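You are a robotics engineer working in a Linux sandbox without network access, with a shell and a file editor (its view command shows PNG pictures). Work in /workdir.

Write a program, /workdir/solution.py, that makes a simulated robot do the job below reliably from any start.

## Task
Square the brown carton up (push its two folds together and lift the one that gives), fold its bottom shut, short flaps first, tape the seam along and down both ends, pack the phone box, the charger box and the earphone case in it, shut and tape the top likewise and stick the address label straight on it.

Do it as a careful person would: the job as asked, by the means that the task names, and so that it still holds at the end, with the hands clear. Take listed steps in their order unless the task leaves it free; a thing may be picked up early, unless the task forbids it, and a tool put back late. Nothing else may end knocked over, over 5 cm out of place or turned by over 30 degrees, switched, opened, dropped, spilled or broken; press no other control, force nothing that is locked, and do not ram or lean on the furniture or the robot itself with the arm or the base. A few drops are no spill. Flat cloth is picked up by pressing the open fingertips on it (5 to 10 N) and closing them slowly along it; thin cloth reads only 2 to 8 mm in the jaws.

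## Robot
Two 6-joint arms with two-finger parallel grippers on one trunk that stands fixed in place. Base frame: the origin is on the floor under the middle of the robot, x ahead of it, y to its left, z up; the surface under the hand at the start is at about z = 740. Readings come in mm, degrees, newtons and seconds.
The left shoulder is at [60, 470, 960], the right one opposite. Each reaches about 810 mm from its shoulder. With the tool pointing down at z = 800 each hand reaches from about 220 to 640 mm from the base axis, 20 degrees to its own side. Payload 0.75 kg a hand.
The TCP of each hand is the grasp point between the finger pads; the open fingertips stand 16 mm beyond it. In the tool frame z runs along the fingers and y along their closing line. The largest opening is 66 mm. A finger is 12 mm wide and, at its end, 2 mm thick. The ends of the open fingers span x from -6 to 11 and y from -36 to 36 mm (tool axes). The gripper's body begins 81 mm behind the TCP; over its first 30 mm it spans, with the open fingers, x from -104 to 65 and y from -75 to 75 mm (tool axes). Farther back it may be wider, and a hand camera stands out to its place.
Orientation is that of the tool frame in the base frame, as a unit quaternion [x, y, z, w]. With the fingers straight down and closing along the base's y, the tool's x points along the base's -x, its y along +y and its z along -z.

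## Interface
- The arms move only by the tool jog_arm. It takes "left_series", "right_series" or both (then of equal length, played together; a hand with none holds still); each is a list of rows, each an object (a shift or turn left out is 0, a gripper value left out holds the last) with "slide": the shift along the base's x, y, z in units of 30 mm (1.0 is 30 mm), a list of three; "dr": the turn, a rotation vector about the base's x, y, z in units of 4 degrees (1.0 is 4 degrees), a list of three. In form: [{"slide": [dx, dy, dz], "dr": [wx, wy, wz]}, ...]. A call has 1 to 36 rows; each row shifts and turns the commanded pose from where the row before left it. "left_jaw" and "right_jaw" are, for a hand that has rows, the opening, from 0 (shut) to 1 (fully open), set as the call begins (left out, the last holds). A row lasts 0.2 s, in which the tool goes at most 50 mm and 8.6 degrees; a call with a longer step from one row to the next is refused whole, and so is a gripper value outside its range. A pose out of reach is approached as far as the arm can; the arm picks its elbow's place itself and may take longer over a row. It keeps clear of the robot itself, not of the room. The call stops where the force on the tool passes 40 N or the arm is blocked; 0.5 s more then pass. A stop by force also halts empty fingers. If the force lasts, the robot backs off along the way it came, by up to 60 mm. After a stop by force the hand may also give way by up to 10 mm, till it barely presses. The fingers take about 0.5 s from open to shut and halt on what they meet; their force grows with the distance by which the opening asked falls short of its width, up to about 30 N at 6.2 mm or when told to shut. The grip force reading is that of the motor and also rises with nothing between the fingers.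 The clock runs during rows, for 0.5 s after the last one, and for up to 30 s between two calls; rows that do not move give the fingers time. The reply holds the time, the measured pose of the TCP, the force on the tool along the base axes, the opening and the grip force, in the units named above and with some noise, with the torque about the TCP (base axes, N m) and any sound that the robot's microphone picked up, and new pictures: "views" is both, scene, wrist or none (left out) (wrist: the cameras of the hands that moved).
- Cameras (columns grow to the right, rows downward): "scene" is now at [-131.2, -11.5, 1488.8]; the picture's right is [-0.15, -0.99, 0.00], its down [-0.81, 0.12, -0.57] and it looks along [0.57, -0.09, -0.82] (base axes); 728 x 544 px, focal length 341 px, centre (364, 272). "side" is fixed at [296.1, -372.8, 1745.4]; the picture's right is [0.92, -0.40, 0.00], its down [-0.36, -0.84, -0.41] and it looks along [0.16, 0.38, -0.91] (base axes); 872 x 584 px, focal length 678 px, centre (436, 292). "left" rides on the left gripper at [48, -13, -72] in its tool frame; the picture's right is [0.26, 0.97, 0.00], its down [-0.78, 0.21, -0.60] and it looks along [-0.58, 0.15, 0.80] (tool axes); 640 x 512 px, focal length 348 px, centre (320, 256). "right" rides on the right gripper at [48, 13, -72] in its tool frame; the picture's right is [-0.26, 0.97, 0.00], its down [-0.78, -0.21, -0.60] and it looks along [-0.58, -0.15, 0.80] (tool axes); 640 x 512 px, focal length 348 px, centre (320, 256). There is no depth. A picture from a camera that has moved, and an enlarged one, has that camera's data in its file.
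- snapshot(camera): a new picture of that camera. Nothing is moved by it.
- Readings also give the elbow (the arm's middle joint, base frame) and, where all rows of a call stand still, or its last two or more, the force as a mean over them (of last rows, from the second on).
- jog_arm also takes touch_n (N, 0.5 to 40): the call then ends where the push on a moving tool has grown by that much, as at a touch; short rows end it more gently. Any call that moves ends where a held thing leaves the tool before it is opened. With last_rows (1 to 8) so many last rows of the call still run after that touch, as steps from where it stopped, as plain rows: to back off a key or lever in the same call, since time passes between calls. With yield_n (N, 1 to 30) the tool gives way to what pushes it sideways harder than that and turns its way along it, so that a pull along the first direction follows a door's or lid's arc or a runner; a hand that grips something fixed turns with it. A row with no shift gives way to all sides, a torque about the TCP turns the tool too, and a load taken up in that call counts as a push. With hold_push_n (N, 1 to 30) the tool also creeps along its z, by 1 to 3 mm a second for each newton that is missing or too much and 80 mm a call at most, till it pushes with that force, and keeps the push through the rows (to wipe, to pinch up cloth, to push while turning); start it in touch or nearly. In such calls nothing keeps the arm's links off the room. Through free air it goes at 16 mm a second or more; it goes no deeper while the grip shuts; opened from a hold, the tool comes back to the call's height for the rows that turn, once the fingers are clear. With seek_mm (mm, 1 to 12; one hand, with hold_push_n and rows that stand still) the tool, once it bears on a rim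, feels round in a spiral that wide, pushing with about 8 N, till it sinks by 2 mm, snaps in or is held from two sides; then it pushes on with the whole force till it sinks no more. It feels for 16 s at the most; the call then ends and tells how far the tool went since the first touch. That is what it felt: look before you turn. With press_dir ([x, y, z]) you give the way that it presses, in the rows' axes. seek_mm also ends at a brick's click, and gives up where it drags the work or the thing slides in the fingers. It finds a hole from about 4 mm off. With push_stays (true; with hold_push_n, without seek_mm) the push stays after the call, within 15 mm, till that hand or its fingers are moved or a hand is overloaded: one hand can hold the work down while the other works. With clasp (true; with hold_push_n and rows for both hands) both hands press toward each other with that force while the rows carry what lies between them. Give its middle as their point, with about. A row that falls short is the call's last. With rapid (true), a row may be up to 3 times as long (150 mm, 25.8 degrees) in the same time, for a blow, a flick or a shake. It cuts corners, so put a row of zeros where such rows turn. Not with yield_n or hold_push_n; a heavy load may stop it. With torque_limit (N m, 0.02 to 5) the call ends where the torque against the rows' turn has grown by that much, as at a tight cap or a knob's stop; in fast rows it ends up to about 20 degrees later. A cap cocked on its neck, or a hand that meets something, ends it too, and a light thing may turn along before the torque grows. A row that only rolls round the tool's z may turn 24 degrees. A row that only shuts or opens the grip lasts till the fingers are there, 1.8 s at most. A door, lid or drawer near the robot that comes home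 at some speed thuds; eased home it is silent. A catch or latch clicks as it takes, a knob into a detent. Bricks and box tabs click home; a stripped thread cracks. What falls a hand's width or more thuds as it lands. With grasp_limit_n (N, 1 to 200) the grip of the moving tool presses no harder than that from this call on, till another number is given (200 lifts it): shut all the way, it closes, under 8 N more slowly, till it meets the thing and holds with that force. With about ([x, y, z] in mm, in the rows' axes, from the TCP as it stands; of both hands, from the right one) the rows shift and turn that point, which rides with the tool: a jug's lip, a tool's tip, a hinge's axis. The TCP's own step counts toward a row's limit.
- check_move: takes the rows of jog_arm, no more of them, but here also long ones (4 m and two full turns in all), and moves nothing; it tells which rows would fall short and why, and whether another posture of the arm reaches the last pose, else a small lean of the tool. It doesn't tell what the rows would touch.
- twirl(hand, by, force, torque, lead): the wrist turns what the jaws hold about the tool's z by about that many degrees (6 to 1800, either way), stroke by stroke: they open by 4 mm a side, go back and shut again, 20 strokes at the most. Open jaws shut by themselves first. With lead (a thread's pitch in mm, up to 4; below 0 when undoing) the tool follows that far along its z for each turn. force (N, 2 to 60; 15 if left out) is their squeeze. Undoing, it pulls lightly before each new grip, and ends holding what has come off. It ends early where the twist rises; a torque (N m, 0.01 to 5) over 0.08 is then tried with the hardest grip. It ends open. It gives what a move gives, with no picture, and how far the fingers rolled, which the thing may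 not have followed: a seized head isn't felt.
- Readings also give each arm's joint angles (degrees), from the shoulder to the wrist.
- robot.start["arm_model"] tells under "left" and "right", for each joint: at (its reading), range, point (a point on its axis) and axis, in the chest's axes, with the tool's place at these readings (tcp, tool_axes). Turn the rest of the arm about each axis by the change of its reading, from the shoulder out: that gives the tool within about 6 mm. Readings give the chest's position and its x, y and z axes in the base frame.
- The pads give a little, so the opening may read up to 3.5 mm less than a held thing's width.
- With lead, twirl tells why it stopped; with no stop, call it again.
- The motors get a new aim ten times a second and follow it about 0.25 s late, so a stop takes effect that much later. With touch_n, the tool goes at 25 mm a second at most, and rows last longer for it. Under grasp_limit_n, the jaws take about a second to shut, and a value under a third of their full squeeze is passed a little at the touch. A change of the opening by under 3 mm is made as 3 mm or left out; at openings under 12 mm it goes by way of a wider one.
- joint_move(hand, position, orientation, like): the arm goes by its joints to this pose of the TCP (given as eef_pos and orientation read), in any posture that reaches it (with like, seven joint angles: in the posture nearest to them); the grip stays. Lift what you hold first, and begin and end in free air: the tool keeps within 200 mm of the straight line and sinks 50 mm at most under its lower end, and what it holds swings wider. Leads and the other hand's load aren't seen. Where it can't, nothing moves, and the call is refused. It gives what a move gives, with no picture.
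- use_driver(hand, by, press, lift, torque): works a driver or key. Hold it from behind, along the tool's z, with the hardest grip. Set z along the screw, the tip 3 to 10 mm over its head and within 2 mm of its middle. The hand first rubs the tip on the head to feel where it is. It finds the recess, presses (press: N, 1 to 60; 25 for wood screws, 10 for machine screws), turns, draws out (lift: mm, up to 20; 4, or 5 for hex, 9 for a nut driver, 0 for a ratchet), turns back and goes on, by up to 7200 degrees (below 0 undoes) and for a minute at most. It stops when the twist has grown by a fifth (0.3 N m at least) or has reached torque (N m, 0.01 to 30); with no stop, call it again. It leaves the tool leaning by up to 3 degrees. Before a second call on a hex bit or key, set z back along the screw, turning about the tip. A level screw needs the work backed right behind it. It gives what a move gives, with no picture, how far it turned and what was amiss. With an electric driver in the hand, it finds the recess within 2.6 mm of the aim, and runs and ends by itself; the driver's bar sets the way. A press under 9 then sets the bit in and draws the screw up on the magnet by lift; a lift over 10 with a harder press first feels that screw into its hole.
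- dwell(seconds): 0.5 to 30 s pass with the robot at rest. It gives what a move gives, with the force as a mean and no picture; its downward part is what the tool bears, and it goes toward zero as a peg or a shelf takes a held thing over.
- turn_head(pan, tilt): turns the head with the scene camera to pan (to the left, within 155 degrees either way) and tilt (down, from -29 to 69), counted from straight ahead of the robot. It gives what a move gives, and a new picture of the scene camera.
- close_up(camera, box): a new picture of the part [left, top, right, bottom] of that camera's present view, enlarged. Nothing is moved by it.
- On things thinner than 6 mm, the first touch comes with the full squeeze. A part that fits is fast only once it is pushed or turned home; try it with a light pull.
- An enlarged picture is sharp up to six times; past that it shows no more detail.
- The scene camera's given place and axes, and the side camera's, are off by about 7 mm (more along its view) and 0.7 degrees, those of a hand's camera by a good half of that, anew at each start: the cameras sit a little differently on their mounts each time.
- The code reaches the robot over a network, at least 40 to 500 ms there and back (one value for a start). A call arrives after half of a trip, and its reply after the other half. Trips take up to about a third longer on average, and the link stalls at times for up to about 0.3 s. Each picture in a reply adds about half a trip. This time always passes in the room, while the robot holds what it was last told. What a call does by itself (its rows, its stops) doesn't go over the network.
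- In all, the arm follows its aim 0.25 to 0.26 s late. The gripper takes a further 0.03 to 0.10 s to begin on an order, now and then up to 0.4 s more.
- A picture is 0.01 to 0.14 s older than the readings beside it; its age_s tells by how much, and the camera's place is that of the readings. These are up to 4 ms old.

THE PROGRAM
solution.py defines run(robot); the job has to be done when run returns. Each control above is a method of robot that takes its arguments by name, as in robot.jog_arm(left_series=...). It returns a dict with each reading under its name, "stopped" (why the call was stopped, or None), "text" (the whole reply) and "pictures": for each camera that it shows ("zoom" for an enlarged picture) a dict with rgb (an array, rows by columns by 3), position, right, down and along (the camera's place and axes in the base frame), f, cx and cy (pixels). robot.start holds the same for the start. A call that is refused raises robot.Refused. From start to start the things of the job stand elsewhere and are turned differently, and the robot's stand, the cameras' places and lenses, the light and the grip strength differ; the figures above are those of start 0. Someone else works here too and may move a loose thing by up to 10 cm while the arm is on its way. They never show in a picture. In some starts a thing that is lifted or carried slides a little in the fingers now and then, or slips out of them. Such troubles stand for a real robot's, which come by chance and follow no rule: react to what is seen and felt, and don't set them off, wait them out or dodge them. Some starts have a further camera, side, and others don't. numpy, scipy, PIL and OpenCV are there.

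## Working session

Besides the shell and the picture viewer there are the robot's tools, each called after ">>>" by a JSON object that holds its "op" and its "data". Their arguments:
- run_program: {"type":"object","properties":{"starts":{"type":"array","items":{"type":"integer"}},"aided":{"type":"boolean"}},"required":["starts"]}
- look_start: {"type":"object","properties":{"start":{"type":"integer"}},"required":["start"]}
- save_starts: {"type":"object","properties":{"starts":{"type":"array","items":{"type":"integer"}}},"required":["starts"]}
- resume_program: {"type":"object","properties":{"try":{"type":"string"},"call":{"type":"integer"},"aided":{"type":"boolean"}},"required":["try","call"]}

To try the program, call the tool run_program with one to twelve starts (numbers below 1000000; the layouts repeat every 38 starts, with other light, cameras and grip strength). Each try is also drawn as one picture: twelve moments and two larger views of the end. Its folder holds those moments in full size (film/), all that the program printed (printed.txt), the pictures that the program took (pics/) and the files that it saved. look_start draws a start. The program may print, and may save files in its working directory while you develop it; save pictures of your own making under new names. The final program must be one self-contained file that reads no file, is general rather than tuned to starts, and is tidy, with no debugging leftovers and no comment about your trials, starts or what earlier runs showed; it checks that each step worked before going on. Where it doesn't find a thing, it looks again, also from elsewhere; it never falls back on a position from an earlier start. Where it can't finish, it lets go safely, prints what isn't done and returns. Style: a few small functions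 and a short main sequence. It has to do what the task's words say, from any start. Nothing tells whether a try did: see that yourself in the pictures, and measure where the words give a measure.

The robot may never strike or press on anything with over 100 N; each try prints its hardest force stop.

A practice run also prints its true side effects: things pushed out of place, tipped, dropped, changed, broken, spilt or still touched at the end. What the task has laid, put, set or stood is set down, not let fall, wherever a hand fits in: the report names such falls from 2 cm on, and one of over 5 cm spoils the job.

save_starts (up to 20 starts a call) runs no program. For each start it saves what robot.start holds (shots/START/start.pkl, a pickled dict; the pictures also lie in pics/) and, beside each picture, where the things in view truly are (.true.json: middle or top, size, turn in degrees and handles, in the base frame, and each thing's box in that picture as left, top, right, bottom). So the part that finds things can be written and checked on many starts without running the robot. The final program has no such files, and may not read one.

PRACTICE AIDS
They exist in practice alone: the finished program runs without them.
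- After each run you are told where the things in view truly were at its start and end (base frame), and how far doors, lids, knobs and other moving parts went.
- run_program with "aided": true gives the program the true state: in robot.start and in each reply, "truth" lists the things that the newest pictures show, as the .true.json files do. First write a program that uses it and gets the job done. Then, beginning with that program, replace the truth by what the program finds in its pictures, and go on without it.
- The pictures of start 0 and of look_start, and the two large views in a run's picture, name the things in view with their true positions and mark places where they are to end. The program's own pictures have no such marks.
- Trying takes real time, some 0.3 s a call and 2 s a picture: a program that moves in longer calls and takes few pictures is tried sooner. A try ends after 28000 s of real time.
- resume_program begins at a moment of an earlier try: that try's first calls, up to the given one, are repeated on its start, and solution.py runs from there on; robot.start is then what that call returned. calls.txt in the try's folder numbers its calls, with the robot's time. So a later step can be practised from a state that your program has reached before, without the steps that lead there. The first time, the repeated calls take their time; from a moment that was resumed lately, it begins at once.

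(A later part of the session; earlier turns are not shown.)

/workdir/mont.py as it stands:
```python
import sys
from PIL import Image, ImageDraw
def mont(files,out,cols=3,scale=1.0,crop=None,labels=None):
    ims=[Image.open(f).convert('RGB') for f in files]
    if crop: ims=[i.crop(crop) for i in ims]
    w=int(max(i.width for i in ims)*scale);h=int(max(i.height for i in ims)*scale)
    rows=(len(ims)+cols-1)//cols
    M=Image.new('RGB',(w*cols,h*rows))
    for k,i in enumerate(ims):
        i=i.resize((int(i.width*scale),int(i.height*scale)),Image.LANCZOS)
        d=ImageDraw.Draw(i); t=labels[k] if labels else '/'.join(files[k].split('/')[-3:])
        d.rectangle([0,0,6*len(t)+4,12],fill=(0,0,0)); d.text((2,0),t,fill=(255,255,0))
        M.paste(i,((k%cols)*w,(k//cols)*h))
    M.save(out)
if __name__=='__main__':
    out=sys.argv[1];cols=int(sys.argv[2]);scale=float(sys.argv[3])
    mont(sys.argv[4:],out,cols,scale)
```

>>> {"op": "run_program", "data": {"starts": [116,119,120,122,125,127,130,131,132,134,148,149]}}

```text
start 116: the program ran to its end; ended at 1486 s after 662 calls; force stops 0; side effects: none; picture: runs/146_start116/film.png
truly, at the start (base frame, mm): brown carton middle [352.0, -118.0, 742.0], turned -75.0 degrees; phone box middle [354.0, 132.0, 757.0], turned -112.0 degrees; brown carton inside top [312.0, -129.0, 818.0], turned -75.0 degrees; charger box middle [511.0, 186.0, 757.0], turned -168.0 degrees; earphone case middle [473.0, 66.0, 752.0], turned 96.0 degrees; address label middle [629.0, 102.0, 815.0], turned -61.0 degrees; brown carton back wall middle [391.0, -263.0, 751.0], turned to 178.0 degrees (shut 90.0, open 0.0); brown carton back bottom flap middle [307.0, -285.0, 751.0], turned to 0.0 degrees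 (shut 90.0, open 0.0); brown carton back top flap middle [474.0, -241.0, 751.0], turned to 0.0 degrees (shut 90.0, open 0.0); brown carton left wall middle [343.0, -84.0, 748.0], turned to 2.0 degrees (shut 90.0, open 0.0); brown carton front bottom flap middle [269.0, -140.0, 742.0], turned to 0.0 degrees (shut 90.0, open 0.0); brown carton left bottom flap middle [264.0, -106.0, 748.0], turned to 0.0 degrees (shut 90.0, open 0.0); brown carton front top flap middle [436.0, -96.0, 742.0], turned to 0.0 degrees (shut 90.0, open 0.0); brown carton left top flap middle [423.0, -63.0, 748.0], turned to 0.0 degrees (shut 90.0, open 0.0); yellow test lead middle [325.0, 387.0, 743.0]; white test lead middle [430.0, 389.0, 742.0]
truly, at the end (base frame, mm): brown carton middle [329.0, -161.0, 790.0], turned 137.0 degrees; phone box middle [429.0, -93.0, 764.0], turned 135.0 degrees; charger box middle [366.0, -142.0, 763.0], turned -134.0 degrees; earphone case middle [401.0, -81.0, 793.0], turned 136.0 degrees; address label middle [352.0, -121.0, 840.0], turned -134.0 degrees; yellow banana plug middle [303.0, 534.0, 746.0], turned 0.0 degrees; yellow banana plug middle [347.0, 534.0, 746.0], turned 0.0 degrees; white usb plug middle [408.0, 532.0, 744.0], turned 0.0 degrees; yellow test lead middle [325.0, 387.0, 743.0]; white usb plug middle [452.0, 531.0, 744.0], turned 0.0 degrees; white test lead middle [430.0, 389.0, 742.0]; blue tape gun middle [500.0, -469.0, 769.0], turned 0.0 degrees; bench meter middle [600.0, 650.0, 790.0], turned -90.0 degrees
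truly, parts that move: brown carton back wall turns from 90 (shut) to 0 (open) degrees: 178 at the start, 45.2 to 178 on the way, 92.6 at the end; brown carton back bottom flap turns from 90 (shut) to 0 (open) degrees: 0 at the start, -19.2 to 90.5 on the way, 90 at the end; brown carton back top flap turns from 90 (shut) to 0 (open) degrees: 0 at the start, -62.6 to 90.5 on the way, 90.2 at the end; brown carton left wall turns from 90 (shut) to 0 (open) degrees: 2 at the start, 2 to 134.8 on the way, 87.4 at the end; brown carton front bottom flap turns from 90 (shut) to 0 (open) degrees: 0 at the start, -6.2 to 90.4 on the way, 90 at the end; brown carton left bottom flap turns from 90 (shut) to 0 (open) degrees: 0 at the start, 0 to 150.9 on the way, 89.7 at the end; brown carton front top flap turns from 90 (shut) to 0 (open) degrees: 0 at the start, -61.5 to 90.4 on the way, 90.3 at the end; brown carton left top flap turns from 90 (shut) to 0 (open) degrees: 0 at the start, 0 to 132.9 on the way, 90 at the end
The carton is packed, taped and labelled.

start 119: the program ran to its end; ended at 1560 s after 711 calls; force stops 0; side effects: none; picture: runs/146_start119/film.png
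truly, at the start (base frame, mm): brown carton middle [453.0, -129.0, 742.0], turned -84.0 degrees; phone box middle [297.0, 137.0, 757.0], turned 84.0 degrees; brown carton inside top [411.0, -134.0, 818.0], turned -84.0 degrees; charger box middle [415.0, 207.0, 757.0], turned -87.0 degrees; earphone case middle [478.0, 84.0, 752.0], turned 155.0 degrees; address label middle [604.0, 146.0, 815.0], turned -95.0 degrees; brown carton left bottom flap middle [367.0, -103.0, 748.0], turned to 0.0 degrees (shut 90.0, open 0.0); label feeder middle [630.0, 143.0, 777.0], turned -95.0 degrees; brown carton front bottom flap middle [367.0, -138.0, 742.0], turned to 0.0 degrees (shut 90.0, open 0.0); yellow test lead middle [325.0, 386.0, 743.0]; white test lead middle [430.0, 389.0, 742.0]; brown carton left wall middle [449.0, -95.0, 748.0], turned to 2.0 degrees (shut 90.0, open 0.0); brown carton back bottom flap middle [383.0, -288.0, 751.0], turned to 0.0 degrees (shut 90.0, open 0.0); brown carton left top flap middle [531.0, -86.0, 748.0], turned to 0.0 degrees (shut 90.0, open 0.0); brown carton back wall middle [468.0, -279.0, 751.0], turned to 178.0 degrees (shut 90.0, open 0.0); brown carton front top flap middle [539.0, -120.0, 742.0], turned to 0.0 degrees (shut 90.0, open 0.0)
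truly, at the end (base frame, mm): brown carton middle [320.0, -160.0, 790.0], turned 138.0 degrees; phone box middle [421.0, -94.0, 764.0], turned -44.0 degrees; brown carton inside top [371.0, -103.0, 748.0], turned 138.0 degrees; charger box middle [358.0, -142.0, 763.0], turned -135.0 degrees; earphone case middle [391.0, -85.0, 792.0], turned -133.0 degrees; address label middle [350.0, -127.0, 840.0], turned -132.0 degrees; yellow banana plug middle [303.0, 533.0, 746.0], turned 0.0 degrees; yellow banana plug middle [347.0, 533.0, 746.0], turned 0.0 degrees; white usb plug middle [408.0, 531.0, 744.0], turned 0.0 degrees; yellow test lead middle [325.0, 386.0, 743.0]; white usb plug middle [452.0, 531.0, 744.0], turned 0.0 degrees; white test lead middle [430.0, 389.0, 742.0]; blue tape gun middle [529.0, -518.0, 769.0], turned 6.0 degrees
truly, parts that move: brown carton left bottom flap turns from 90 (shut) to 0 (open) degrees: 0 at the start, 0 to 151.6 on the way, 89.7 at the end; brown carton front bottom flap turns from 90 (shut) to 0 (open) degrees: 0 at the start, -5.8 to 90.4 on the way, 90 at the end; brown carton left wall turns from 90 (shut) to 0 (open) degrees: 2 at the start, 2 to 133.1 on the way, 87.4 at the end; brown carton back bottom flap turns from 90 (shut) to 0 (open) degrees: 0 at the start, -20.4 to 90.5 on the way, 90 at the end; brown carton left top flap turns from 90 (shut) to 0 (open) degrees: 0 at the start, 0 to 132 on the way, 89.9 at the end; brown carton back wall turns from 90 (shut) to 0 (open) degrees: 178 at the start, 46.9 to 178 on the way, 92.6 at the end; brown carton front top flap turns from 90 (shut) to 0 (open) degrees: 0 at the start, -60 to 90.4 on the way, 90.3 at the end; brown carton back top flap turns from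 90 (shut) to 0 (open) degrees: 0 at the start, -57.6 to 90.5 on the way, 90.2 at the end
The carton is packed, taped and labelled.

start 120: the program ran to its end; ended at 1498 s after 657 calls; force stops 0; side effects: none; picture: runs/146_start120/film.png
truly, at the start (base frame, mm): brown carton middle [329.0, -131.0, 742.0], turned -74.0 degrees; phone box middle [396.0, 95.0, 757.0], turned 29.0 degrees; brown carton inside top [288.0, -143.0, 818.0], turned -74.0 degrees; charger box middle [507.0, -89.0, 757.0], turned 143.0 degrees; earphone case middle [361.0, 210.0, 752.0], turned -65.0 degrees; address label middle [585.0, 89.0, 815.0], turned -86.0 degrees; brown carton left wall middle [319.0, -98.0, 748.0], turned to 2.0 degrees (shut 90.0, open 0.0); brown carton left bottom flap middle [240.0, -120.0, 748.0], turned to 0.0 degrees (shut 90.0, open 0.0); brown carton left top flap middle [399.0, -75.0, 748.0], turned to 0.0 degrees (shut 90.0, open 0.0); brown carton front bottom flap middle [246.0, -155.0, 742.0], turned to 0.0 degrees (shut 90.0, open 0.0); brown carton front top flap middle [412.0, -108.0, 742.0], turned to 0.0 degrees (shut 90.0, open 0.0); brown carton back wall middle [369.0, -276.0, 751.0], turned to 178.0 degrees (shut 90.0, open 0.0); brown carton back bottom flap middle [286.0, -299.0, 751.0], turned to 0.0 degrees (shut 90.0, open 0.0); brown carton back top flap middle [452.0, -252.0, 751.0], turned to 0.0 degrees (shut 90.0, open 0.0); blue tape gun middle [417.0, -451.0, 769.0], turned 7.0 degrees; label feeder middle [611.0, 91.0, 777.0], turned -86.0 degrees
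truly, at the end (base frame, mm): brown carton middle [314.0, -159.0, 790.0], turned 138.0 degrees; phone box middle [408.0, -84.0, 764.0], turned 135.0 degrees; brown carton inside top [366.0, -103.0, 748.0], turned 138.0 degrees; earphone case middle [384.0, -82.0, 793.0], turned -134.0 degrees; address label middle [338.0, -117.0, 840.0], turned -133.0 degrees; yellow banana plug middle [297.0, 533.0, 746.0], turned 0.0 degrees; yellow banana plug middle [253.0, 533.0, 746.0], turned 0.0 degrees; white usb plug middle [358.0, 531.0, 744.0], turned 0.0 degrees; white usb plug middle [402.0, 531.0, 744.0], turned 0.0 degrees; blue tape gun middle [419.0, -437.0, 769.0], turned 10.0 degrees; yellow test lead middle [275.0, 386.0, 743.0]; white test lead middle [380.0, 389.0, 742.0]; bench meter middle [550.0, 650.0, 790.0], turned -90.0 degrees
truly, parts that move: brown carton left wall turns from 90 (shut) to 0 (open) degrees: 2 at the start, 2 to 135 on the way, 87.4 at the end; brown carton left bottom flap turns from 90 (shut) to 0 (open) degrees: 0 at the start, 0 to 151.1 on the way, 89.7 at the end; brown carton left top flap turns from 90 (shut) to 0 (open) degrees: 0 at the start, 0 to 132.9 on the way, 90 at the end; brown carton front bottom flap turns from 90 (shut) to 0 (open) degrees: 0 at the start, -5.3 to 90.4 on the way, 90 at the end; brown carton front top flap turns from 90 (shut) to 0 (open) degrees: 0 at the start, -61.6 to 90.4 on the way, 90.3 at the end; brown carton back wall turns from 90 (shut) to 0 (open) degrees: 178 at the start, 45 to 178 on the way, 92.6 at the end; brown carton back bottom flap turns from 90 (shut) to 0 (open) degrees: 0 at the start, -20.1 to 90.5 on the way, 90 at the end; brown carton back top flap turns from 90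 (shut) to 0 (open) degrees: 0 at the start, -60.2 to 90.5 on the way, 90.3 at the end
The carton is packed, taped and labelled.

start 122: the program ran to its end; ended at 1675 s after 702 calls; force stops 0; side effects: post label is still touched; picture: runs/146_start122/film.png
truly, at the start (base frame, mm): brown carton middle [512.0, -218.0, 742.0], turned -83.0 degrees; phone box middle [405.0, -26.0, 757.0], turned -9.0 degrees; brown carton inside top [470.0, -223.0, 818.0], turned -83.0 degrees; charger box middle [395.0, 120.0, 757.0], turned 35.0 degrees; earphone case middle [499.0, 131.0, 752.0], turned 18.0 degrees; address label middle [558.0, 1.0, 815.0], turned -78.0 degrees; yellow test lead middle [375.0, 287.0, 743.0]; brown carton left bottom flap middle [426.0, -193.0, 748.0], turned to 0.0 degrees (shut 90.0, open 0.0); brown carton front bottom flap middle [426.0, -228.0, 742.0], turned to 0.0 degrees (shut 90.0, open 0.0); label feeder middle [583.0, 7.0, 777.0], turned -78.0 degrees; brown carton back bottom flap middle [444.0, -377.0, 751.0], turned to 0.0 degrees (shut 90.0, open 0.0); white test lead middle [480.0, 289.0, 742.0]; brown carton left wall middle [507.0, -183.0, 748.0], turned to 2.0 degrees (shut 90.0, open 0.0); brown carton back wall middle [529.0, -367.0, 751.0], turned to 178.0 degrees (shut 90.0, open 0.0); brown carton left top flap middle [589.0, -173.0, 748.0], turned to 0.0 degrees (shut 90.0, open 0.0); brown carton front top flap middle [597.0, -208.0, 742.0], turned to 0.0 degrees (shut 90.0, open 0.0)
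truly, at the end (base frame, mm): brown carton middle [322.0, -163.0, 790.0], turned 138.0 degrees; phone box middle [416.0, -93.0, 764.0], turned -46.0 degrees; brown carton inside top [373.0, -106.0, 748.0], turned 138.0 degrees; charger box middle [361.0, -148.0, 763.0], turned 45.0 degrees; earphone case middle [394.0, -86.0, 793.0], turned -40.0 degrees; address label middle [266.0, 559.0, 1019.0], turned 111.0 degrees; yellow banana plug middle [353.0, 434.0, 746.0], turned 0.0 degrees; yellow banana plug middle [397.0, 434.0, 746.0], turned 0.0 degrees; blue tape gun middle [507.0, -579.0, 769.0], turned 0.0 degrees; white usb plug middle [458.0, 432.0, 744.0], turned 0.0 degrees; white usb plug middle [502.0, 431.0, 744.0], turned 0.0 degrees; yellow test lead middle [375.0, 287.0, 743.0]
truly, parts that move: brown carton left bottom flap turns from 90 (shut) to 0 (open) degrees: 0 at the start, 0 to 150.8 on the way, 89.7 at the end; brown carton front bottom flap turns from 90 (shut) to 0 (open) degrees: 0 at the start, -7.3 to 90.4 on the way, 90 at the end; brown carton back bottom flap turns from 90 (shut) to 0 (open) degrees: 0 at the start, -24.8 to 90.5 on the way, 90 at the end; brown carton left wall turns from 90 (shut) to 0 (open) degrees: 2 at the start, 2 to 135 on the way, 87.5 at the end; brown carton back wall turns from 90 (shut) to 0 (open) degrees: 178 at the start, 45 to 178 on the way, 92.5 at the end; brown carton left top flap turns from 90 (shut) to 0 (open) degrees: 0 at the start, 0 to 132.9 on the way, 90 at the end; brown carton front top flap turns from 90 (shut) to 0 (open) degrees: 0 at the start, -62.9 to 90.4 on the way, 90.3 at the end; brown carton back top flap turns from 90 (shut) to 0 (open) degrees: 0 at the start, -59.2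 to 90.5 on the way, 90.3 at the end
Trouble: the label is nowhere to be seen
Trouble: the label is out of reach
Trouble: the label is out of reach
Trouble: the label is out of reach
Not done: stick the label on

start 125: the program ran to its end; ended at 1535 s after 644 calls; force stops 0; side effects: none; picture: runs/146_start125/film.png
truly, at the start (base frame, mm): phone box middle [334.0, 153.0, 757.0], turned -175.0 degrees; brown carton inside top [442.0, -66.0, 818.0], turned -117.0 degrees; charger box middle [506.0, 230.0, 757.0], turned 85.0 degrees; earphone case middle [329.0, 42.0, 752.0], turned 42.0 degrees; address label middle [561.0, 123.0, 815.0], turned -90.0 degrees; brown carton back bottom flap middle [335.0, -180.0, 751.0], turned to 0.0 degrees (shut 90.0, open 0.0); brown carton left bottom flap middle [422.0, -17.0, 748.0], turned to 0.0 degrees (shut 90.0, open 0.0); brown carton front bottom flap middle [403.0, -46.0, 742.0], turned to 0.0 degrees (shut 90.0, open 0.0); brown carton back wall middle [413.0, -219.0, 751.0], turned to 178.0 degrees (shut 90.0, open 0.0); yellow test lead middle [325.0, 386.0, 743.0]; label feeder middle [587.0, 123.0, 777.0], turned -90.0 degrees; brown carton left wall middle [496.0, -54.0, 748.0], turned to 2.0 degrees (shut 90.0, open 0.0); white test lead middle [430.0, 389.0, 742.0]; brown carton back top flap middle [490.0, -258.0, 751.0], turned to 0.0 degrees (shut 90.0, open 0.0); brown carton front top flap middle [557.0, -124.0, 742.0], turned to 0.0 degrees (shut 90.0, open 0.0); brown carton left top flap middle [569.0, -91.0, 748.0], turned to 0.0 degrees (shut 90.0, open 0.0)
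truly, at the end (base frame, mm): brown carton middle [324.0, -158.0, 790.0], turned 138.0 degrees; phone box middle [411.0, -88.0, 764.0], turned 137.0 degrees; brown carton inside top [375.0, -101.0, 748.0], turned 138.0 degrees; charger box middle [358.0, -145.0, 763.0], turned 51.0 degrees; earphone case middle [396.0, -77.0, 793.0], turned 45.0 degrees; address label middle [353.0, -113.0, 840.0], turned -131.0 degrees; yellow banana plug middle [303.0, 533.0, 746.0], turned 0.0 degrees; yellow banana plug middle [347.0, 533.0, 746.0], turned 0.0 degrees; white usb plug middle [408.0, 531.0, 744.0], turned 0.0 degrees; yellow test lead middle [325.0, 386.0, 743.0]; blue tape gun middle [449.0, -503.0, 769.0], turned 12.0 degrees; white usb plug middle [452.0, 531.0, 744.0], turned 0.0 degrees; white test lead middle [430.0, 389.0, 742.0]
truly, parts that move: brown carton back bottom flap turns from 90 (shut) to 0 (open) degrees: 0 at the start, -38 to 90.5 on the way, 90 at the end; brown carton left bottom flap turns from 90 (shut) to 0 (open) degrees: 0 at the start, 0 to 151.4 on the way, 89.7 at the end; brown carton front bottom flap turns from 90 (shut) to 0 (open) degrees: 0 at the start, -6.4 to 90.4 on the way, 90 at the end; brown carton back wall turns from 90 (shut) to 0 (open) degrees: 178 at the start, 45 to 178 on the way, 92.5 at the end; brown carton left wall turns from 90 (shut) to 0 (open) degrees: 2 at the start, 2 to 135 on the way, 87.5 at the end; brown carton back top flap turns from 90 (shut) to 0 (open) degrees: 0 at the start, -60.7 to 90.4 on the way, 90.3 at the end; brown carton front top flap turns from 90 (shut) to 0 (open) degrees: 0 at the start, -61.6 to 90.4 on the way, 90.3 at the end; brown carton left top flap turns from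 90 (shut) to 0 (open) degrees: 0 at the start, -1.4 to 133 on the way, 90 at the end
The carton is packed, taped and labelled.

start 127: the program ran to its end; ended at 1322 s after 545 calls; force stops 0; side effects: none; picture: runs/146_start127/film.png
truly, at the start (base frame, mm): brown carton middle [396.0, -171.0, 742.0], turned -106.0 degrees; phone box middle [314.0, 111.0, 757.0], turned 102.0 degrees; brown carton inside top [356.0, -160.0, 818.0], turned -106.0 degrees; charger box middle [349.0, 233.0, 757.0], turned 100.0 degrees; earphone case middle [421.0, 101.0, 752.0], turned -113.0 degrees; address label middle [561.0, 189.0, 815.0], turned -114.0 degrees; brown carton left bottom flap middle [326.0, -115.0, 748.0], turned to 0.0 degrees (shut 90.0, open 0.0); brown carton front bottom flap middle [313.0, -148.0, 742.0], turned to 0.0 degrees (shut 90.0, open 0.0); brown carton left wall middle [406.0, -137.0, 748.0], turned to 2.0 degrees (shut 90.0, open 0.0); brown carton back bottom flap middle [273.0, -292.0, 751.0], turned to 0.0 degrees (shut 90.0, open 0.0); brown carton left top flap middle [485.0, -159.0, 748.0], turned to 0.0 degrees (shut 90.0, open 0.0); brown carton back wall middle [356.0, -316.0, 751.0], turned to 178.0 degrees (shut 90.0, open 0.0); brown carton front top flap middle [479.0, -194.0, 742.0], turned to 0.0 degrees (shut 90.0, open 0.0); brown carton back top flap middle [439.0, -339.0, 751.0], turned to 0.0 degrees (shut 90.0, open 0.0); label feeder middle [584.0, 178.0, 777.0], turned -114.0 degrees; yellow test lead middle [325.0, 386.0, 743.0]
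truly, at the end (base frame, mm): brown carton middle [323.0, -142.0, 790.0], turned 137.0 degrees; phone box middle [567.0, -214.0, 757.0], turned 88.0 degrees; brown carton inside top [375.0, -87.0, 748.0], turned 137.0 degrees; charger box middle [349.0, 233.0, 757.0], turned 100.0 degrees; earphone case middle [421.0, 101.0, 752.0], turned -113.0 degrees; address label middle [561.0, 189.0, 815.0], turned -114.0 degrees; yellow banana plug middle [303.0, 533.0, 746.0], turned 0.0 degrees; yellow banana plug middle [347.0, 533.0, 746.0], turned 0.0 degrees; white usb plug middle [408.0, 531.0, 744.0], turned 0.0 degrees; yellow test lead middle [325.0, 386.0, 743.0]; white usb plug middle [452.0, 531.0, 744.0], turned 0.0 degrees; white test lead middle [430.0, 389.0, 742.0]; blue tape gun middle [523.0, -497.0, 769.0], turned 17.0 degrees; brown carton front top flap middle [309.0, -157.0, 871.0], turned to -30.7 degrees (shut 90.0, open 0.0); brown carton left top flap middle [454.0, -161.0, 872.0], turned to -0.0 degrees (shut 90.0, open 0.0)
truly, parts that move: brown carton left bottom flap turns from 90 (shut) to 0 (open) degrees: 0 at the start, 0 to 151.8 on the way, 90 at the end; brown carton front bottom flap turns from 90 (shut) to 0 (open) degrees: 0 at the start, -6.7 to 90.4 on the way, 90.3 at the end; brown carton left wall turns from 90 (shut) to 0 (open) degrees: 2 at the start, 2 to 135 on the way, 87.4 at the end; brown carton back bottom flap turns from 90 (shut) to 0 (open) degrees: 0 at the start, -20.8 to 90.5 on the way, 90.3 at the end; brown carton left top flap turns from 90 (shut) to 0 (open) degrees: 0 at the start, 0 to 0 on the way, -0 at the end; brown carton back wall turns from 90 (shut) to 0 (open) degrees: 178 at the start, 45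 to 178 on the way, 92.6 at the end; brown carton front top flap turns from 90 (shut) to 0 (open) degrees: 0 at the start, -60.6 to 1.8 on the way, -30.7 at the end; brown carton back top flap turns from 90 (shut) to 0 (open) degrees: 0 at the start, -59.7 to 2 on the way, -29.9 at the end
Trouble: the phone box cannot be picked up
Trouble: the phone box is nowhere to be seen
Trouble: the phone box is nowhere to be seen
Trouble: the phone box is nowhere to be seen
Not done: pack the phone box, pack the charger box, pack the earphone case, shut and tape its top, stick the label on

start 130: the program ran to its end; ended at 1545 s after 595 calls; force stops 0; side effects: none; picture: runs/146_start130/film.png
truly, at the start (base frame, mm): brown carton middle [415.0, -134.0, 742.0], turned -73.0 degrees; phone box middle [319.0, 158.0, 757.0], turned -105.0 degrees; brown carton inside top [375.0, -146.0, 818.0], turned -73.0 degrees; charger box middle [437.0, 48.0, 757.0], turned 81.0 degrees; earphone case middle [429.0, 203.0, 752.0], turned 58.0 degrees; address label middle [593.0, 107.0, 815.0], turned -76.0 degrees; brown carton left bottom flap middle [326.0, -124.0, 748.0], turned to 0.0 degrees (shut 90.0, open 0.0); brown carton front bottom flap middle [332.0, -159.0, 742.0], turned to 0.0 degrees (shut 90.0, open 0.0); brown carton left wall middle [405.0, -101.0, 748.0], turned to 2.0 degrees (shut 90.0, open 0.0); brown carton back bottom flap middle [375.0, -303.0, 751.0], turned to 0.0 degrees (shut 90.0, open 0.0); brown carton back wall middle [458.0, -278.0, 751.0], turned to 178.0 degrees (shut 90.0, open 0.0); brown carton left top flap middle [484.0, -77.0, 748.0], turned to 0.0 degrees (shut 90.0, open 0.0); brown carton front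 top flap middle [498.0, -110.0, 742.0], turned to 0.0 degrees (shut 90.0, open 0.0); label feeder middle [618.0, 113.0, 777.0], turned -76.0 degrees; brown carton back top flap middle [540.0, -253.0, 751.0], turned to 0.0 degrees (shut 90.0, open 0.0); white test lead middle [430.0, 389.0, 742.0]
truly, at the end (base frame, mm): brown carton middle [320.0, -159.0, 790.0], turned 138.0 degrees; phone box middle [420.0, -92.0, 764.0], turned -45.0 degrees; brown carton inside top [372.0, -102.0, 748.0], turned 138.0 degrees; charger box middle [354.0, -138.0, 763.0], turned 46.0 degrees; earphone case middle [393.0, -83.0, 793.0], turned 138.0 degrees; address label middle [343.0, -116.0, 840.0], turned -133.0 degrees; yellow banana plug middle [303.0, 534.0, 746.0], turned 0.0 degrees; yellow banana plug middle [347.0, 534.0, 746.0], turned 0.0 degrees; white usb plug middle [408.0, 532.0, 744.0], turned 0.0 degrees; yellow test lead middle [325.0, 387.0, 743.0]; white usb plug middle [452.0, 531.0, 744.0], turned 0.0 degrees; blue tape gun middle [482.0, -457.0, 769.0], turned 20.0 degrees; white test lead middle [430.0, 389.0, 742.0]; bench meter middle [600.0, 650.0, 790.0], turned -90.0 degrees
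truly, parts that move: brown carton left bottom flap turns from 90 (shut) to 0 (open) degrees: 0 at the start, 0 to 150.7 on the way, 89.7 at the end; brown carton front bottom flap turns from 90 (shut) to 0 (open) degrees: 0 at the start, -6.1 to 90.4 on the way, 90 at the end; brown carton left wall turns from 90 (shut) to 0 (open) degrees: 2 at the start, 2 to 134.9 on the way, 87.5 at the end; brown carton back bottom flap turns from 90 (shut) to 0 (open) degrees: 0 at the start, -18.6 to 90.5 on the way, 90 at the end; brown carton back wall turns from 90 (shut) to 0 (open) degrees: 178 at the start, 45.1 to 178 on the way, 92.5 at the end; brown carton left top flap turns from 90 (shut) to 0 (open) degrees: 0 at the start, 0 to 132.9 on the way, 90 at the end; brown carton front top flap turns from 90 (shut) to 0 (open) degrees: 0 at the start, -60.7 to 90.4 on the way, 90.3 at the end; brown carton back top flap turns from 90 (shut) to 0 (open) degrees: 0 at the start, -60.1 to 90.5 on the way, 90.3 at the end
The carton is packed, taped and labelled.

start 131: the program ran to its end; ended at 728 s after 161 calls; force stops 0; side effects: none; picture: runs/146_start131/film.png
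truly, at the start (base frame, mm): brown carton middle [367.0, -184.0, 742.0], turned -97.0 degrees; phone box middle [331.0, 80.0, 757.0], turned -64.0 degrees; brown carton inside top [325.0, -179.0, 818.0], turned -97.0 degrees; charger box middle [450.0, 104.0, 757.0], turned -49.0 degrees; earphone case middle [599.0, 138.0, 752.0], turned 57.0 degrees; address label middle [556.0, 2.0, 815.0], turned -100.0 degrees; brown carton left wall middle [371.0, -149.0, 748.0], turned to 2.0 degrees (shut 90.0, open 0.0); brown carton left top flap middle [453.0, -159.0, 748.0], turned to 0.0 degrees (shut 90.0, open 0.0); brown carton left bottom flap middle [289.0, -139.0, 748.0], turned to 0.0 degrees (shut 90.0, open 0.0); brown carton front top flap middle [452.0, -195.0, 742.0], turned to 0.0 degrees (shut 90.0, open 0.0); brown carton front bottom flap middle [281.0, -173.0, 742.0], turned to 0.0 degrees (shut 90.0, open 0.0); brown carton back wall middle [348.0, -333.0, 751.0], turned to 178.0 degrees (shut 90.0, open 0.0); brown carton back top flap middle [434.0, -343.0, 751.0], turned to 0.0 degrees (shut 90.0, open 0.0); brown carton back bottom flap middle [262.0, -322.0, 751.0], turned to 0.0 degrees (shut 90.0, open 0.0); label feeder middle [582.0, -2.0, 777.0], turned -100.0 degrees; yellow test lead middle [325.0, 286.0, 743.0]
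truly, at the end (base frame, mm): brown carton middle [392.0, -114.0, 782.0], turned -86.0 degrees; phone box middle [311.0, 113.0, 757.0], turned 180.0 degrees; brown carton inside top [349.0, -144.0, 852.0], turned -86.0 degrees; charger box middle [450.0, 104.0, 757.0], turned -49.0 degrees; earphone case middle [599.0, 138.0, 752.0], turned 57.0 degrees; address label middle [556.0, 2.0, 815.0], turned -100.0 degrees; yellow banana plug middle [303.0, 433.0, 746.0], turned 0.0 degrees; brown carton back bottom flap middle [307.0, -210.0, 903.0], turned to 0.0 degrees (shut 90.0, open 0.0); yellow banana plug middle [347.0, 433.0, 746.0], turned 0.0 degrees; brown carton right bottom flap middle [319.0, -269.0, 801.0], turned to 0.0 degrees (shut 90.0, open 0.0); white usb plug middle [408.0, 431.0, 744.0], turned 0.0 degrees; brown carton back wall middle [394.0, -205.0, 906.0], turned to 106.2 degrees (shut 90.0, open 0.0); white usb plug middle [452.0, 431.0, 744.0], turned 0.0 degrees; brown carton right wall middle [401.0, -264.0, 804.0], turned to 73.8 degrees (shut 90.0, open 0.0); blue tape gun middle [501.0, -613.0, 769.0], turned -5.0 degrees; brown carton back top flap middle [480.0, -199.0, 909.0], turned to 0.0 degrees (shut 90.0, open 0.0)
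truly, parts that move: brown carton left wall turns from 90 (shut) to 0 (open) degrees: 2 at the start, 2 to 135 on the way, 73.8 at the end; brown carton left top flap turns from 90 (shut) to 0 (open) degrees: 0 at the start, 0 to 0 on the way, 0 at the end; brown carton left bottom flap turns from 90 (shut) to 0 (open) degrees: 0 at the start, 0 to 0.4 on the way, 0.4 at the end; brown carton front top flap turns from 90 (shut) to 0 (open) degrees: 0 at the start, 0 to 1.4 on the way, 1.4 at the end; brown carton front bottom flap turns from 90 (shut) to 0 (open) degrees: 0 at the start, 0 to 1.4 on the way, 1.3 at the end; brown carton back wall turns from 90 (shut) to 0 (open) degrees: 178 at the start, 45 to 178 on the way, 106.2 at the end; brown carton back top flap turns from 90 (shut) to 0 (open) degrees: 0 at the start, 0 to 0 on the way, 0 at the end; brown carton back bottom flap turns from 90 (shut) to 0 (open) degrees: 0 at the start, 0 to 0 on the way, 0 at the end
Trouble: the carton is nowhere to be seen
Trouble: the carton is nowhere to be seen
Trouble: the carton is nowhere to be seen
Trouble: the carton is nowhere to be seen
Not done: square the carton up, shut and tape its bottom, turn it over, pack the phone box, pack the charger box, pack the earphone case, shut and tape its top, stick the label on

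start 132: the program ran to its end; ended at 1417 s after 641 calls; force stops 0; side effects: none; picture: runs/146_start132/film.png
truly, at the start (base frame, mm): brown carton middle [430.0, -90.0, 742.0], turned -114.0 degrees; phone box middle [358.0, 150.0, 757.0], turned -73.0 degrees; brown carton inside top [391.0, -73.0, 818.0], turned -114.0 degrees; charger box middle [477.0, 194.0, 757.0], turned 89.0 degrees; earphone case middle [486.0, 112.0, 752.0], turned 58.0 degrees; address label middle [625.0, 133.0, 815.0], turned -60.0 degrees; brown carton front bottom flap middle [351.0, -55.0, 742.0], turned to 0.0 degrees (shut 90.0, open 0.0); brown carton left bottom flap middle [369.0, -25.0, 748.0], turned to 0.0 degrees (shut 90.0, open 0.0); brown carton back bottom flap middle [291.0, -193.0, 751.0], turned to 0.0 degrees (shut 90.0, open 0.0); brown carton left wall middle [444.0, -58.0, 748.0], turned to 2.0 degrees (shut 90.0, open 0.0); brown carton back wall middle [370.0, -227.0, 751.0], turned to 178.0 degrees (shut 90.0, open 0.0); yellow test lead middle [325.0, 387.0, 743.0]; brown carton left top flap middle [520.0, -91.0, 748.0], turned to 0.0 degrees (shut 90.0, open 0.0); brown carton front top flap middle [509.0, -125.0, 742.0], turned to 0.0 degrees (shut 90.0, open 0.0); brown carton back top flap middle [449.0, -262.0, 751.0], turned to 0.0 degrees (shut 90.0, open 0.0); white test lead middle [430.0, 389.0, 742.0]
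truly, at the end (base frame, mm): brown carton middle [320.0, -144.0, 790.0], turned 136.0 degrees; phone box middle [422.0, -79.0, 764.0], turned 132.0 degrees; brown carton inside top [373.0, -89.0, 748.0], turned 136.0 degrees; charger box middle [356.0, -125.0, 763.0], turned 43.0 degrees; earphone case middle [397.0, -68.0, 793.0], turned 45.0 degrees; address label middle [348.0, -106.0, 840.0], turned -134.0 degrees; yellow banana plug middle [303.0, 534.0, 746.0], turned 0.0 degrees; yellow banana plug middle [347.0, 534.0, 746.0], turned 0.0 degrees; white usb plug middle [408.0, 532.0, 744.0], turned 0.0 degrees; yellow test lead middle [325.0, 387.0, 743.0]; blue tape gun middle [459.0, -522.0, 769.0], turned 5.0 degrees; white usb plug middle [452.0, 531.0, 744.0], turned 0.0 degrees; white test lead middle [430.0, 389.0, 742.0]; bench meter middle [600.0, 650.0, 790.0], turned -90.0 degrees
truly, parts that move: brown carton front bottom flap turns from 90 (shut) to 0 (open) degrees: 0 at the start, -2.1 to 90.4 on the way, 90 at the end; brown carton left bottom flap turns from 90 (shut) to 0 (open) degrees: 0 at the start, 0 to 151.1 on the way, 89.7 at the end; brown carton back bottom flap turns from 90 (shut) to 0 (open) degrees: 0 at the start, -31.3 to 90.5 on the way, 90 at the end; brown carton left wall turns from 90 (shut) to 0 (open) degrees: 2 at the start, 2 to 135 on the way, 87.4 at the end; brown carton back wall turns from 90 (shut) to 0 (open) degrees: 178 at the start, 45 to 178 on the way, 92.6 at the end; brown carton left top flap turns from 90 (shut) to 0 (open) degrees: 0 at the start, -0.3 to 132.9 on the way, 90 at the end; brown carton front top flap turns from 90 (shut) to 0 (open) degrees: 0 at the start, -61.7 to 90.4 on the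 way, 90.3 at the end; brown carton back top flap turns from 90 (shut) to 0 (open) degrees: 0 at the start, -62.9 to 90.5 on the way, 90.2 at the end
The carton is packed, taped and labelled.

start 134: the program ran to its end; ended at 1595 s after 732 calls; force stops 0; side effects: none; picture: runs/146_start134/film.png
truly, at the start (base frame, mm): brown carton middle [465.0, -99.0, 742.0], turned -91.0 degrees; phone box middle [372.0, 145.0, 757.0], turned -94.0 degrees; brown carton inside top [423.0, -98.0, 818.0], turned -91.0 degrees; charger box middle [516.0, 136.0, 757.0], turned -115.0 degrees; earphone case middle [520.0, 56.0, 752.0], turned -98.0 degrees; address label middle [635.0, 80.0, 815.0], turned -90.0 degrees; brown carton left bottom flap middle [383.0, -62.0, 748.0], turned to 0.0 degrees (shut 90.0, open 0.0); brown carton front bottom flap middle [378.0, -97.0, 742.0], turned to 0.0 degrees (shut 90.0, open 0.0); brown carton back bottom flap middle [375.0, -247.0, 751.0], turned to 0.0 degrees (shut 90.0, open 0.0); brown carton left wall middle [466.0, -64.0, 748.0], turned to 2.0 degrees (shut 90.0, open 0.0); brown carton back wall middle [461.0, -249.0, 751.0], turned to 178.0 degrees (shut 90.0, open 0.0); brown carton left top flap middle [548.0, -66.0, 748.0], turned to 0.0 degrees (shut 90.0, open 0.0); brown carton front top flap middle [551.0, -101.0, 742.0], turned to 0.0 degrees (shut 90.0, open 0.0); yellow test lead middle [375.0, 336.0, 743.0]; brown carton back top flap middle [547.0, -251.0, 751.0], turned to 0.0 degrees (shut 90.0, open 0.0); white test lead middle [480.0, 339.0, 742.0]
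truly, at the end (base frame, mm): brown carton middle [329.0, -163.0, 790.0], turned 136.0 degrees; phone box middle [429.0, -98.0, 764.0], turned -45.0 degrees; brown carton inside top [382.0, -108.0, 748.0], turned 136.0 degrees; charger box middle [364.0, -148.0, 763.0], turned -133.0 degrees; earphone case middle [404.0, -89.0, 793.0], turned 136.0 degrees; address label middle [359.0, -120.0, 840.0], turned -134.0 degrees; yellow banana plug middle [353.0, 483.0, 746.0], turned 0.0 degrees; yellow banana plug middle [397.0, 483.0, 746.0], turned 0.0 degrees; white usb plug middle [458.0, 481.0, 744.0], turned 0.0 degrees; yellow test lead middle [375.0, 336.0, 743.0]; white usb plug middle [502.0, 481.0, 744.0], turned 0.0 degrees; blue tape gun middle [514.0, -541.0, 769.0], turned 8.0 degrees; white test lead middle [480.0, 339.0, 742.0]
truly, parts that move: brown carton left bottom flap turns from 90 (shut) to 0 (open) degrees: 0 at the start, -0.3 to 149.3 on the way, 89.7 at the end; brown carton front bottom flap turns from 90 (shut) to 0 (open) degrees: 0 at the start, -5.5 to 90.4 on the way, 90 at the end; brown carton back bottom flap turns from 90 (shut) to 0 (open) degrees: 0 at the start, -20.8 to 90.5 on the way, 90 at the end; brown carton left wall turns from 90 (shut) to 0 (open) degrees: 2 at the start, 2 to 135 on the way, 87.4 at the end; brown carton back wall turns from 90 (shut) to 0 (open) degrees: 178 at the start, 45 to 178 on the way, 92.6 at the end; brown carton left top flap turns from 90 (shut) to 0 (open) degrees: 0 at the start, 0 to 132.9 on the way, 90 at the end; brown carton front top flap turns from 90 (shut) to 0 (open) degrees: 0 at the start, -61.6 to 90.4 on the way, 90.3 at the end; brown carton back top flap turns from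 90 (shut) to 0 (open) degrees: 0 at the start, -61.6 to 90.5 on the way, 90.3 at the end
The carton is packed, taped and labelled.

start 148: the program ran to its end; ended at 1760 s after 710 calls; force stops 0; side effects: none; picture: runs/146_start148/film.png
truly, at the start (base frame, mm): brown carton middle [430.0, -195.0, 742.0], turned -90.0 degrees; phone box middle [320.0, 30.0, 757.0], turned -88.0 degrees; brown carton inside top [388.0, -195.0, 818.0], turned -90.0 degrees; charger box middle [433.0, 0.0, 757.0], turned -85.0 degrees; earphone case middle [607.0, -78.0, 752.0], turned 124.0 degrees; address label middle [585.0, 30.0, 815.0], turned -90.0 degrees; brown carton back wall middle [430.0, -345.0, 751.0], turned to 178.0 degrees (shut 90.0, open 0.0); brown carton back top flap middle [516.0, -345.0, 751.0], turned to 0.0 degrees (shut 90.0, open 0.0); brown carton back bottom flap middle [344.0, -345.0, 751.0], turned to 0.0 degrees (shut 90.0, open 0.0); brown carton front top flap middle [516.0, -195.0, 742.0], turned to 0.0 degrees (shut 90.0, open 0.0); brown carton left wall middle [430.0, -160.0, 748.0], turned to 2.0 degrees (shut 90.0, open 0.0); brown carton left top flap middle [512.0, -160.0, 748.0], turned to 0.0 degrees (shut 90.0, open 0.0); brown carton front bottom flap middle [344.0, -195.0, 742.0], turned to 0.0 degrees (shut 90.0, open 0.0); brown carton left bottom flap middle [348.0, -160.0, 748.0], turned to 0.0 degrees (shut 90.0, open 0.0); label feeder middle [611.0, 30.0, 777.0], turned -90.0 degrees; blue tape gun middle [464.0, -593.0, 769.0], turned 5.0 degrees
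truly, at the end (base frame, mm): brown carton middle [310.0, -154.0, 790.0], turned 137.0 degrees; phone box middle [410.0, -84.0, 764.0], turned 135.0 degrees; brown carton inside top [362.0, -98.0, 748.0], turned 137.0 degrees; charger box middle [348.0, -135.0, 763.0], turned -134.0 degrees; earphone case middle [384.0, -77.0, 793.0], turned 138.0 degrees; address label middle [341.0, -113.0, 840.0], turned -131.0 degrees; yellow banana plug middle [303.0, 433.0, 746.0], turned 0.0 degrees; yellow banana plug middle [347.0, 433.0, 746.0], turned 0.0 degrees; white usb plug middle [408.0, 431.0, 744.0], turned 0.0 degrees; blue tape gun middle [465.0, -596.0, 769.0], turned 7.0 degrees; white usb plug middle [452.0, 431.0, 744.0], turned 0.0 degrees; yellow test lead middle [325.0, 286.0, 743.0]; bench meter middle [600.0, 550.0, 790.0], turned -90.0 degrees; white test lead middle [430.0, 289.0, 742.0]
truly, parts that move: brown carton back wall turns from 90 (shut) to 0 (open) degrees: 178 at the start, 45 to 178 on the way, 92.6 at the end; brown carton back top flap turns from 90 (shut) to 0 (open) degrees: 0 at the start, -59.8 to 90.5 on the way, 90.2 at the end; brown carton back bottom flap turns from 90 (shut) to 0 (open) degrees: 0 at the start, -25.2 to 90.5 on the way, 90 at the end; brown carton front top flap turns from 90 (shut) to 0 (open) degrees: 0 at the start, -61.3 to 90.4 on the way, 90.3 at the end; brown carton left wall turns from 90 (shut) to 0 (open) degrees: 2 at the start, 2 to 135 on the way, 87.4 at the end; brown carton left top flap turns from 90 (shut) to 0 (open) degrees: 0 at the start, -2.8 to 133 on the way, 90 at the end; brown carton front bottom flap turns from 90 (shut) to 0 (open) degrees: 0 at the start, -4.1 to 90.4 on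 the way, 90 at the end; brown carton left bottom flap turns from 90 (shut) to 0 (open) degrees: 0 at the start, -1.6 to 151.1 on the way, 89.7 at the end
Trouble: the label cannot be picked up
Trouble: the label cannot be picked up
The carton is packed, taped and labelled.

start 149: the program ran to its end; ended at 1530 s after 681 calls; force stops 0; side effects: none; picture: runs/146_start149/film.png
truly, at the start (base frame, mm): brown carton middle [509.0, -182.0, 742.0], turned -70.0 degrees; phone box middle [354.0, 110.0, 757.0], turned -106.0 degrees; brown carton inside top [469.0, -196.0, 818.0], turned -70.0 degrees; charger box middle [555.0, 18.0, 757.0], turned -12.0 degrees; earphone case middle [452.0, -16.0, 752.0], turned -83.0 degrees; address label middle [653.0, 78.0, 815.0], turned -72.0 degrees; brown carton back bottom flap middle [479.0, -352.0, 751.0], turned to 0.0 degrees (shut 90.0, open 0.0); brown carton front bottom flap middle [428.0, -212.0, 742.0], turned to 0.0 degrees (shut 90.0, open 0.0); brown carton left bottom flap middle [419.0, -177.0, 748.0], turned to 0.0 degrees (shut 90.0, open 0.0); brown carton back wall middle [560.0, -323.0, 751.0], turned to 178.0 degrees (shut 90.0, open 0.0); brown carton left wall middle [497.0, -149.0, 748.0], turned to 2.0 degrees (shut 90.0, open 0.0); brown carton back top flap middle [641.0, -293.0, 751.0], turned to 0.0 degrees (shut 90.0, open 0.0); brown carton front top flap middle [590.0, -152.0, 742.0], turned to 0.0 degrees (shut 90.0, open 0.0); brown carton left top flap middle [574.0, -121.0, 748.0], turned to 0.0 degrees (shut 90.0, open 0.0); yellow test lead middle [375.0, 336.0, 743.0]; blue tape gun middle [534.0, -552.0, 769.0], turned -6.0 degrees
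truly, at the end (base frame, mm): brown carton middle [311.0, -149.0, 790.0], turned 135.0 degrees; phone box middle [410.0, -85.0, 764.0], turned 134.0 degrees; brown carton inside top [364.0, -95.0, 748.0], turned 135.0 degrees; charger box middle [341.0, -129.0, 763.0], turned 44.0 degrees; earphone case middle [389.0, -77.0, 793.0], turned -132.0 degrees; address label middle [341.0, -106.0, 840.0], turned -134.0 degrees; yellow banana plug middle [353.0, 483.0, 746.0], turned 0.0 degrees; yellow banana plug middle [397.0, 483.0, 746.0], turned 0.0 degrees; white usb plug middle [458.0, 481.0, 744.0], turned 0.0 degrees; yellow test lead middle [375.0, 336.0, 743.0]; white usb plug middle [502.0, 481.0, 744.0], turned 0.0 degrees; blue tape gun middle [551.0, -557.0, 769.0], turned -4.0 degrees; white test lead middle [480.0, 339.0, 742.0]
truly, parts that move: brown carton back bottom flap turns from 90 (shut) to 0 (open) degrees: 0 at the start, -19.6 to 90.5 on the way, 90 at the end; brown carton front bottom flap turns from 90 (shut) to 0 (open) degrees: 0 at the start, -5.7 to 90.4 on the way, 90 at the end; brown carton left bottom flap turns from 90 (shut) to 0 (open) degrees: 0 at the start, 0 to 151.1 on the way, 89.7 at the end; brown carton back wall turns from 90 (shut) to 0 (open) degrees: 178 at the start, 46.1 to 178 on the way, 92.5 at the end; brown carton left wall turns from 90 (shut) to 0 (open) degrees: 2 at the start, 2 to 133.9 on the way, 87.5 at the end; brown carton back top flap turns from 90 (shut) to 0 (open) degrees: 0 at the start, -63 to 90.5 on the way, 90.3 at the end; brown carton front top flap turns from 90 (shut) to 0 (open) degrees: 0 at the start, -61.2 to 90.4 on the way, 90.3 at the end; brown carton left top flap turns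 from 90 (shut) to 0 (open) degrees: 0 at the start, 0 to 132.9 on the way, 90 at the end
The carton is packed, taped and labelled.
```

```bash
cd /workdir; cat src/label.py; for s in 122 148; do ls runs/146_start$s/pics | grep png | sort -n | tail -22 | tr '\n' ' '; echo; done; ls runs/146_start131/pics | grep png | sort -n | tail -45 | tr '\n' ' '
```

```text
# ---------------------------------------------------------------- label

PINCHED = SIZES['label'][0] / 2 - 14        # how far from its middle the fingertips take the label
# The left hand on the label's free end: which way up it is, how far it is swung round in the label's plane, and its slope.
Pinch = namedtuple('Pinch', 'roll swing slope')


def on_label(pinch, point, along, slope):
    """The fingertips at a point of the label, whose end they hold bent up by slope."""
    across = cross(Z, along)
    return Pose(point, turn(across, slope) @ turn(Z, pinch.swing) @ frame(along, x=across * pinch.roll))


def peeling(pinch, label):
    """The left hand's poses before the label's free end, round it, and having drawn the label off."""
    at = on_label(pinch, label.centre + Z * label.size[2] - label.along * PINCHED, label.along, pinch.slope)
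    return shifted(at, -26 * label.along), at, shifted(at, -30 * label.along + 40 * Z), shifted(at, -35 * label.along + 120 * Z)


def label_place(box):
    return box.top + Z * CARD / 2 + cross(Z, box.along) * 28


def laying(pinch, box, height=0.0, back=0.0):
    slope = math.degrees(math.asin(min(0.7, 0.42 / cos(pinch.swing))))
    return on_label(pinch, label_place(box) + box.along * (PINCHED + back) + Z * height, -box.along, slope)


def choose_pinch(rig):
    """The flattest way to take the label that keeps the hand off the carton and serves to lay it, too."""
    hand, scene = rig.left, rig.scene
    options = map(Pinch._make, product((1, -1), range(-60, 31, 10), range(20, 61, 5)))
    for pinch in sorted(options, key=lambda pinch: pinch.slope + 0.4 * abs(pinch.swing)):
        poses = peeling(pinch, scene.label)
        if (all(map(hand.reaches, (*poses, laying(pinch, scene.box), laying(pinch, scene.box, 100, 60))))
                and min(hand.clearance(pose, [scene.carton], 36) for pose in poses) > 12):
            return pinch
    raise Trouble('the label is out of reach')


def take_label(rig):
    hand = rig.left
    for _ in range(4):
        label, pinch = rig.scene.label, choose_pinch(rig); 'DRY' in globals() or print(pinch)
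        rig.swing({hand: hand.raised(peeling(pinch, label)[0], 80)}, jaws={hand: 50})
        if confirm(rig, hand, 'label', label.centre, label.along):
            before, at, *off = peeling(pinch, rig.scene.label)
            rig.reach({hand: before}, jaws={hand: 36})
            rig.reach({hand: at}, speed=10); lsee(rig,'at')
            rig.grip(hand, 0)
            rig.move({hand: off[0]}, speed=6); lsee(rig,'pull')
            rig.move({hand: off[1]}, speed=10); lsee(rig,'off')
            return pinch
        find(rig, 'label', label.centre)
    raise Trouble('the label cannot be picked up')


def dab(rig, box, places):
    """Presses the label on with the right hand's fingertips, at these places along it."""
    def pose(along, height=0.0, force=0.0):
        return Pose(label_place(box) + box.along * along + Z * (height + 2), leaning(-box.along, 25, x=-box.along), -force * Z)

    for along in places:
        if norm(rig.right.target.p - pose(along).p) > 60:
            rig.swing({rig.right: pose(along, 60)}, jaws={rig.right: 36})
        rig.reach({rig.right: pose(along, 12)}, speed=15)
        rig.move({rig.right: [pose(along, 0, 2), pose(along, 0, 7), pose(along, 0, 7), pose(along), pose(along, 12)]}, speed=8)


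def lay_label(rig, pinch):
    """Lets the label's hanging end down on the carton, and presses it on from there."""
    left, box = rig.left, rig.scene.box
    rig.swing({left: laying(pinch, box, 110)})
    rig.reach({left: laying(pinch, box, 75)}); lsee(rig,'over')
    rig.move({left: [laying(pinch, box, *stop) for stop in ((50, 10), (30, 4), (10, 1))]}, speed=8); lsee(rig,'10')
    dab(rig, box, (-49, -35, -21, -7)); lsee(rig,'dabbed')
    rig.move({left: laying(pinch, box, 16, 1)}, jaws={left: 14}, rest=3)
    rig.move({left: laying(pinch, box, 18, 45)}, speed=6); lsee(rig,'out')
    rig.move({left: laying(pinch, box, 100, 60)})
    dab(rig, box, (7, 21, 35, 49)); lsee(rig,'done')


def label_on(rig, box):
    """Looks whether the label lies straight on the carton."""
    def model(values, eye):
        return block(vec(*values[:2], box.top[2] + CARD / 2), (*SIZES['label'][:2], 0), turn(Z, values[2]), 5)

    guess = vec(*label_place(box)[:2], yaw_of(box.along))
    values = make_sure(rig, 'label', box.top, 160, lambda views: locate(views, model, [guess], (30, 30), 25, 4)); pr('label',values-guess)
    return abs(wrap(values[2] - guess[2])) < 6


def stick_label(rig):
    find(rig, 'label', rig.scene.label.centre)
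    lay_label(rig, take_label(rig))
    if not label_on(rig, find_box(rig, rig.scene.box)):
        raise Trouble('the label is not straight')
605_zoom.png 607_right.png 622_zoom.png 623_left.png 676_zoom.png 677_zoom.png 678_zoom.png 680_left.png 683_right.png 686_zoom.png 688_left.png 736_zoom.png 737_zoom.png 738_zoom.png 740_right.png 743_left.png 748_zoom.png 749_zoom.png 753_zoom.png 754_zoom.png 758_zoom.png 759_zoom.png 
664_zoom.png 668_zoom.png 669_zoom.png 672_left.png 675_zoom.png 678_left.png 681_zoom.png 685_left.png 688_zoom.png 691_left.png 694_zoom.png 698_zoom.png 699_zoom.png 702_left.png 705_zoom.png 708_left.png 712_zoom.png 715_left.png 718_zoom.png 721_left.png 767_zoom.png 768_zoom.png 
017_left.png 020_left.png 022_left.png 025_left.png 027_left.png 030_left.png 032_left.png 035_left.png 041_right.png 043_right.png 047_right.png 049_right.png 052_right.png 054_right.png 057_right.png 059_right.png 062_right.png 064_right.png 069_scene.png 070_zoom.png 071_zoom.png 072_zoom.png 074_zoom.png 075_zoom.png 076_zoom.png 080_left.png 084_left.png 105_zoom.png 117_zoom.png 148_zoom.png 149_zoom.png 152_right.png 156_left.png 161_zoom.png 162_zoom.png 165_right.png 170_left.png 176_zoom.png 177_zoom.png 180_right.png 184_left.png 190_zoom.png 191_zoom.png 193_right.png 198_left.png 
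```

```bash
cd /workdir; a=runs/146_start122/pics; b=runs/146_start148/pics; c=runs/146_start131/pics; python3 mont.py tmp/a.png 4 0.55 $a/{686_zoom,688_left,736_zoom,743_left}.png $b/{669_zoom,672_left,721_left,768_zoom}.png $c/{117_zoom,148_zoom,152_right,156_left}.png
```

```text
(no output)
```

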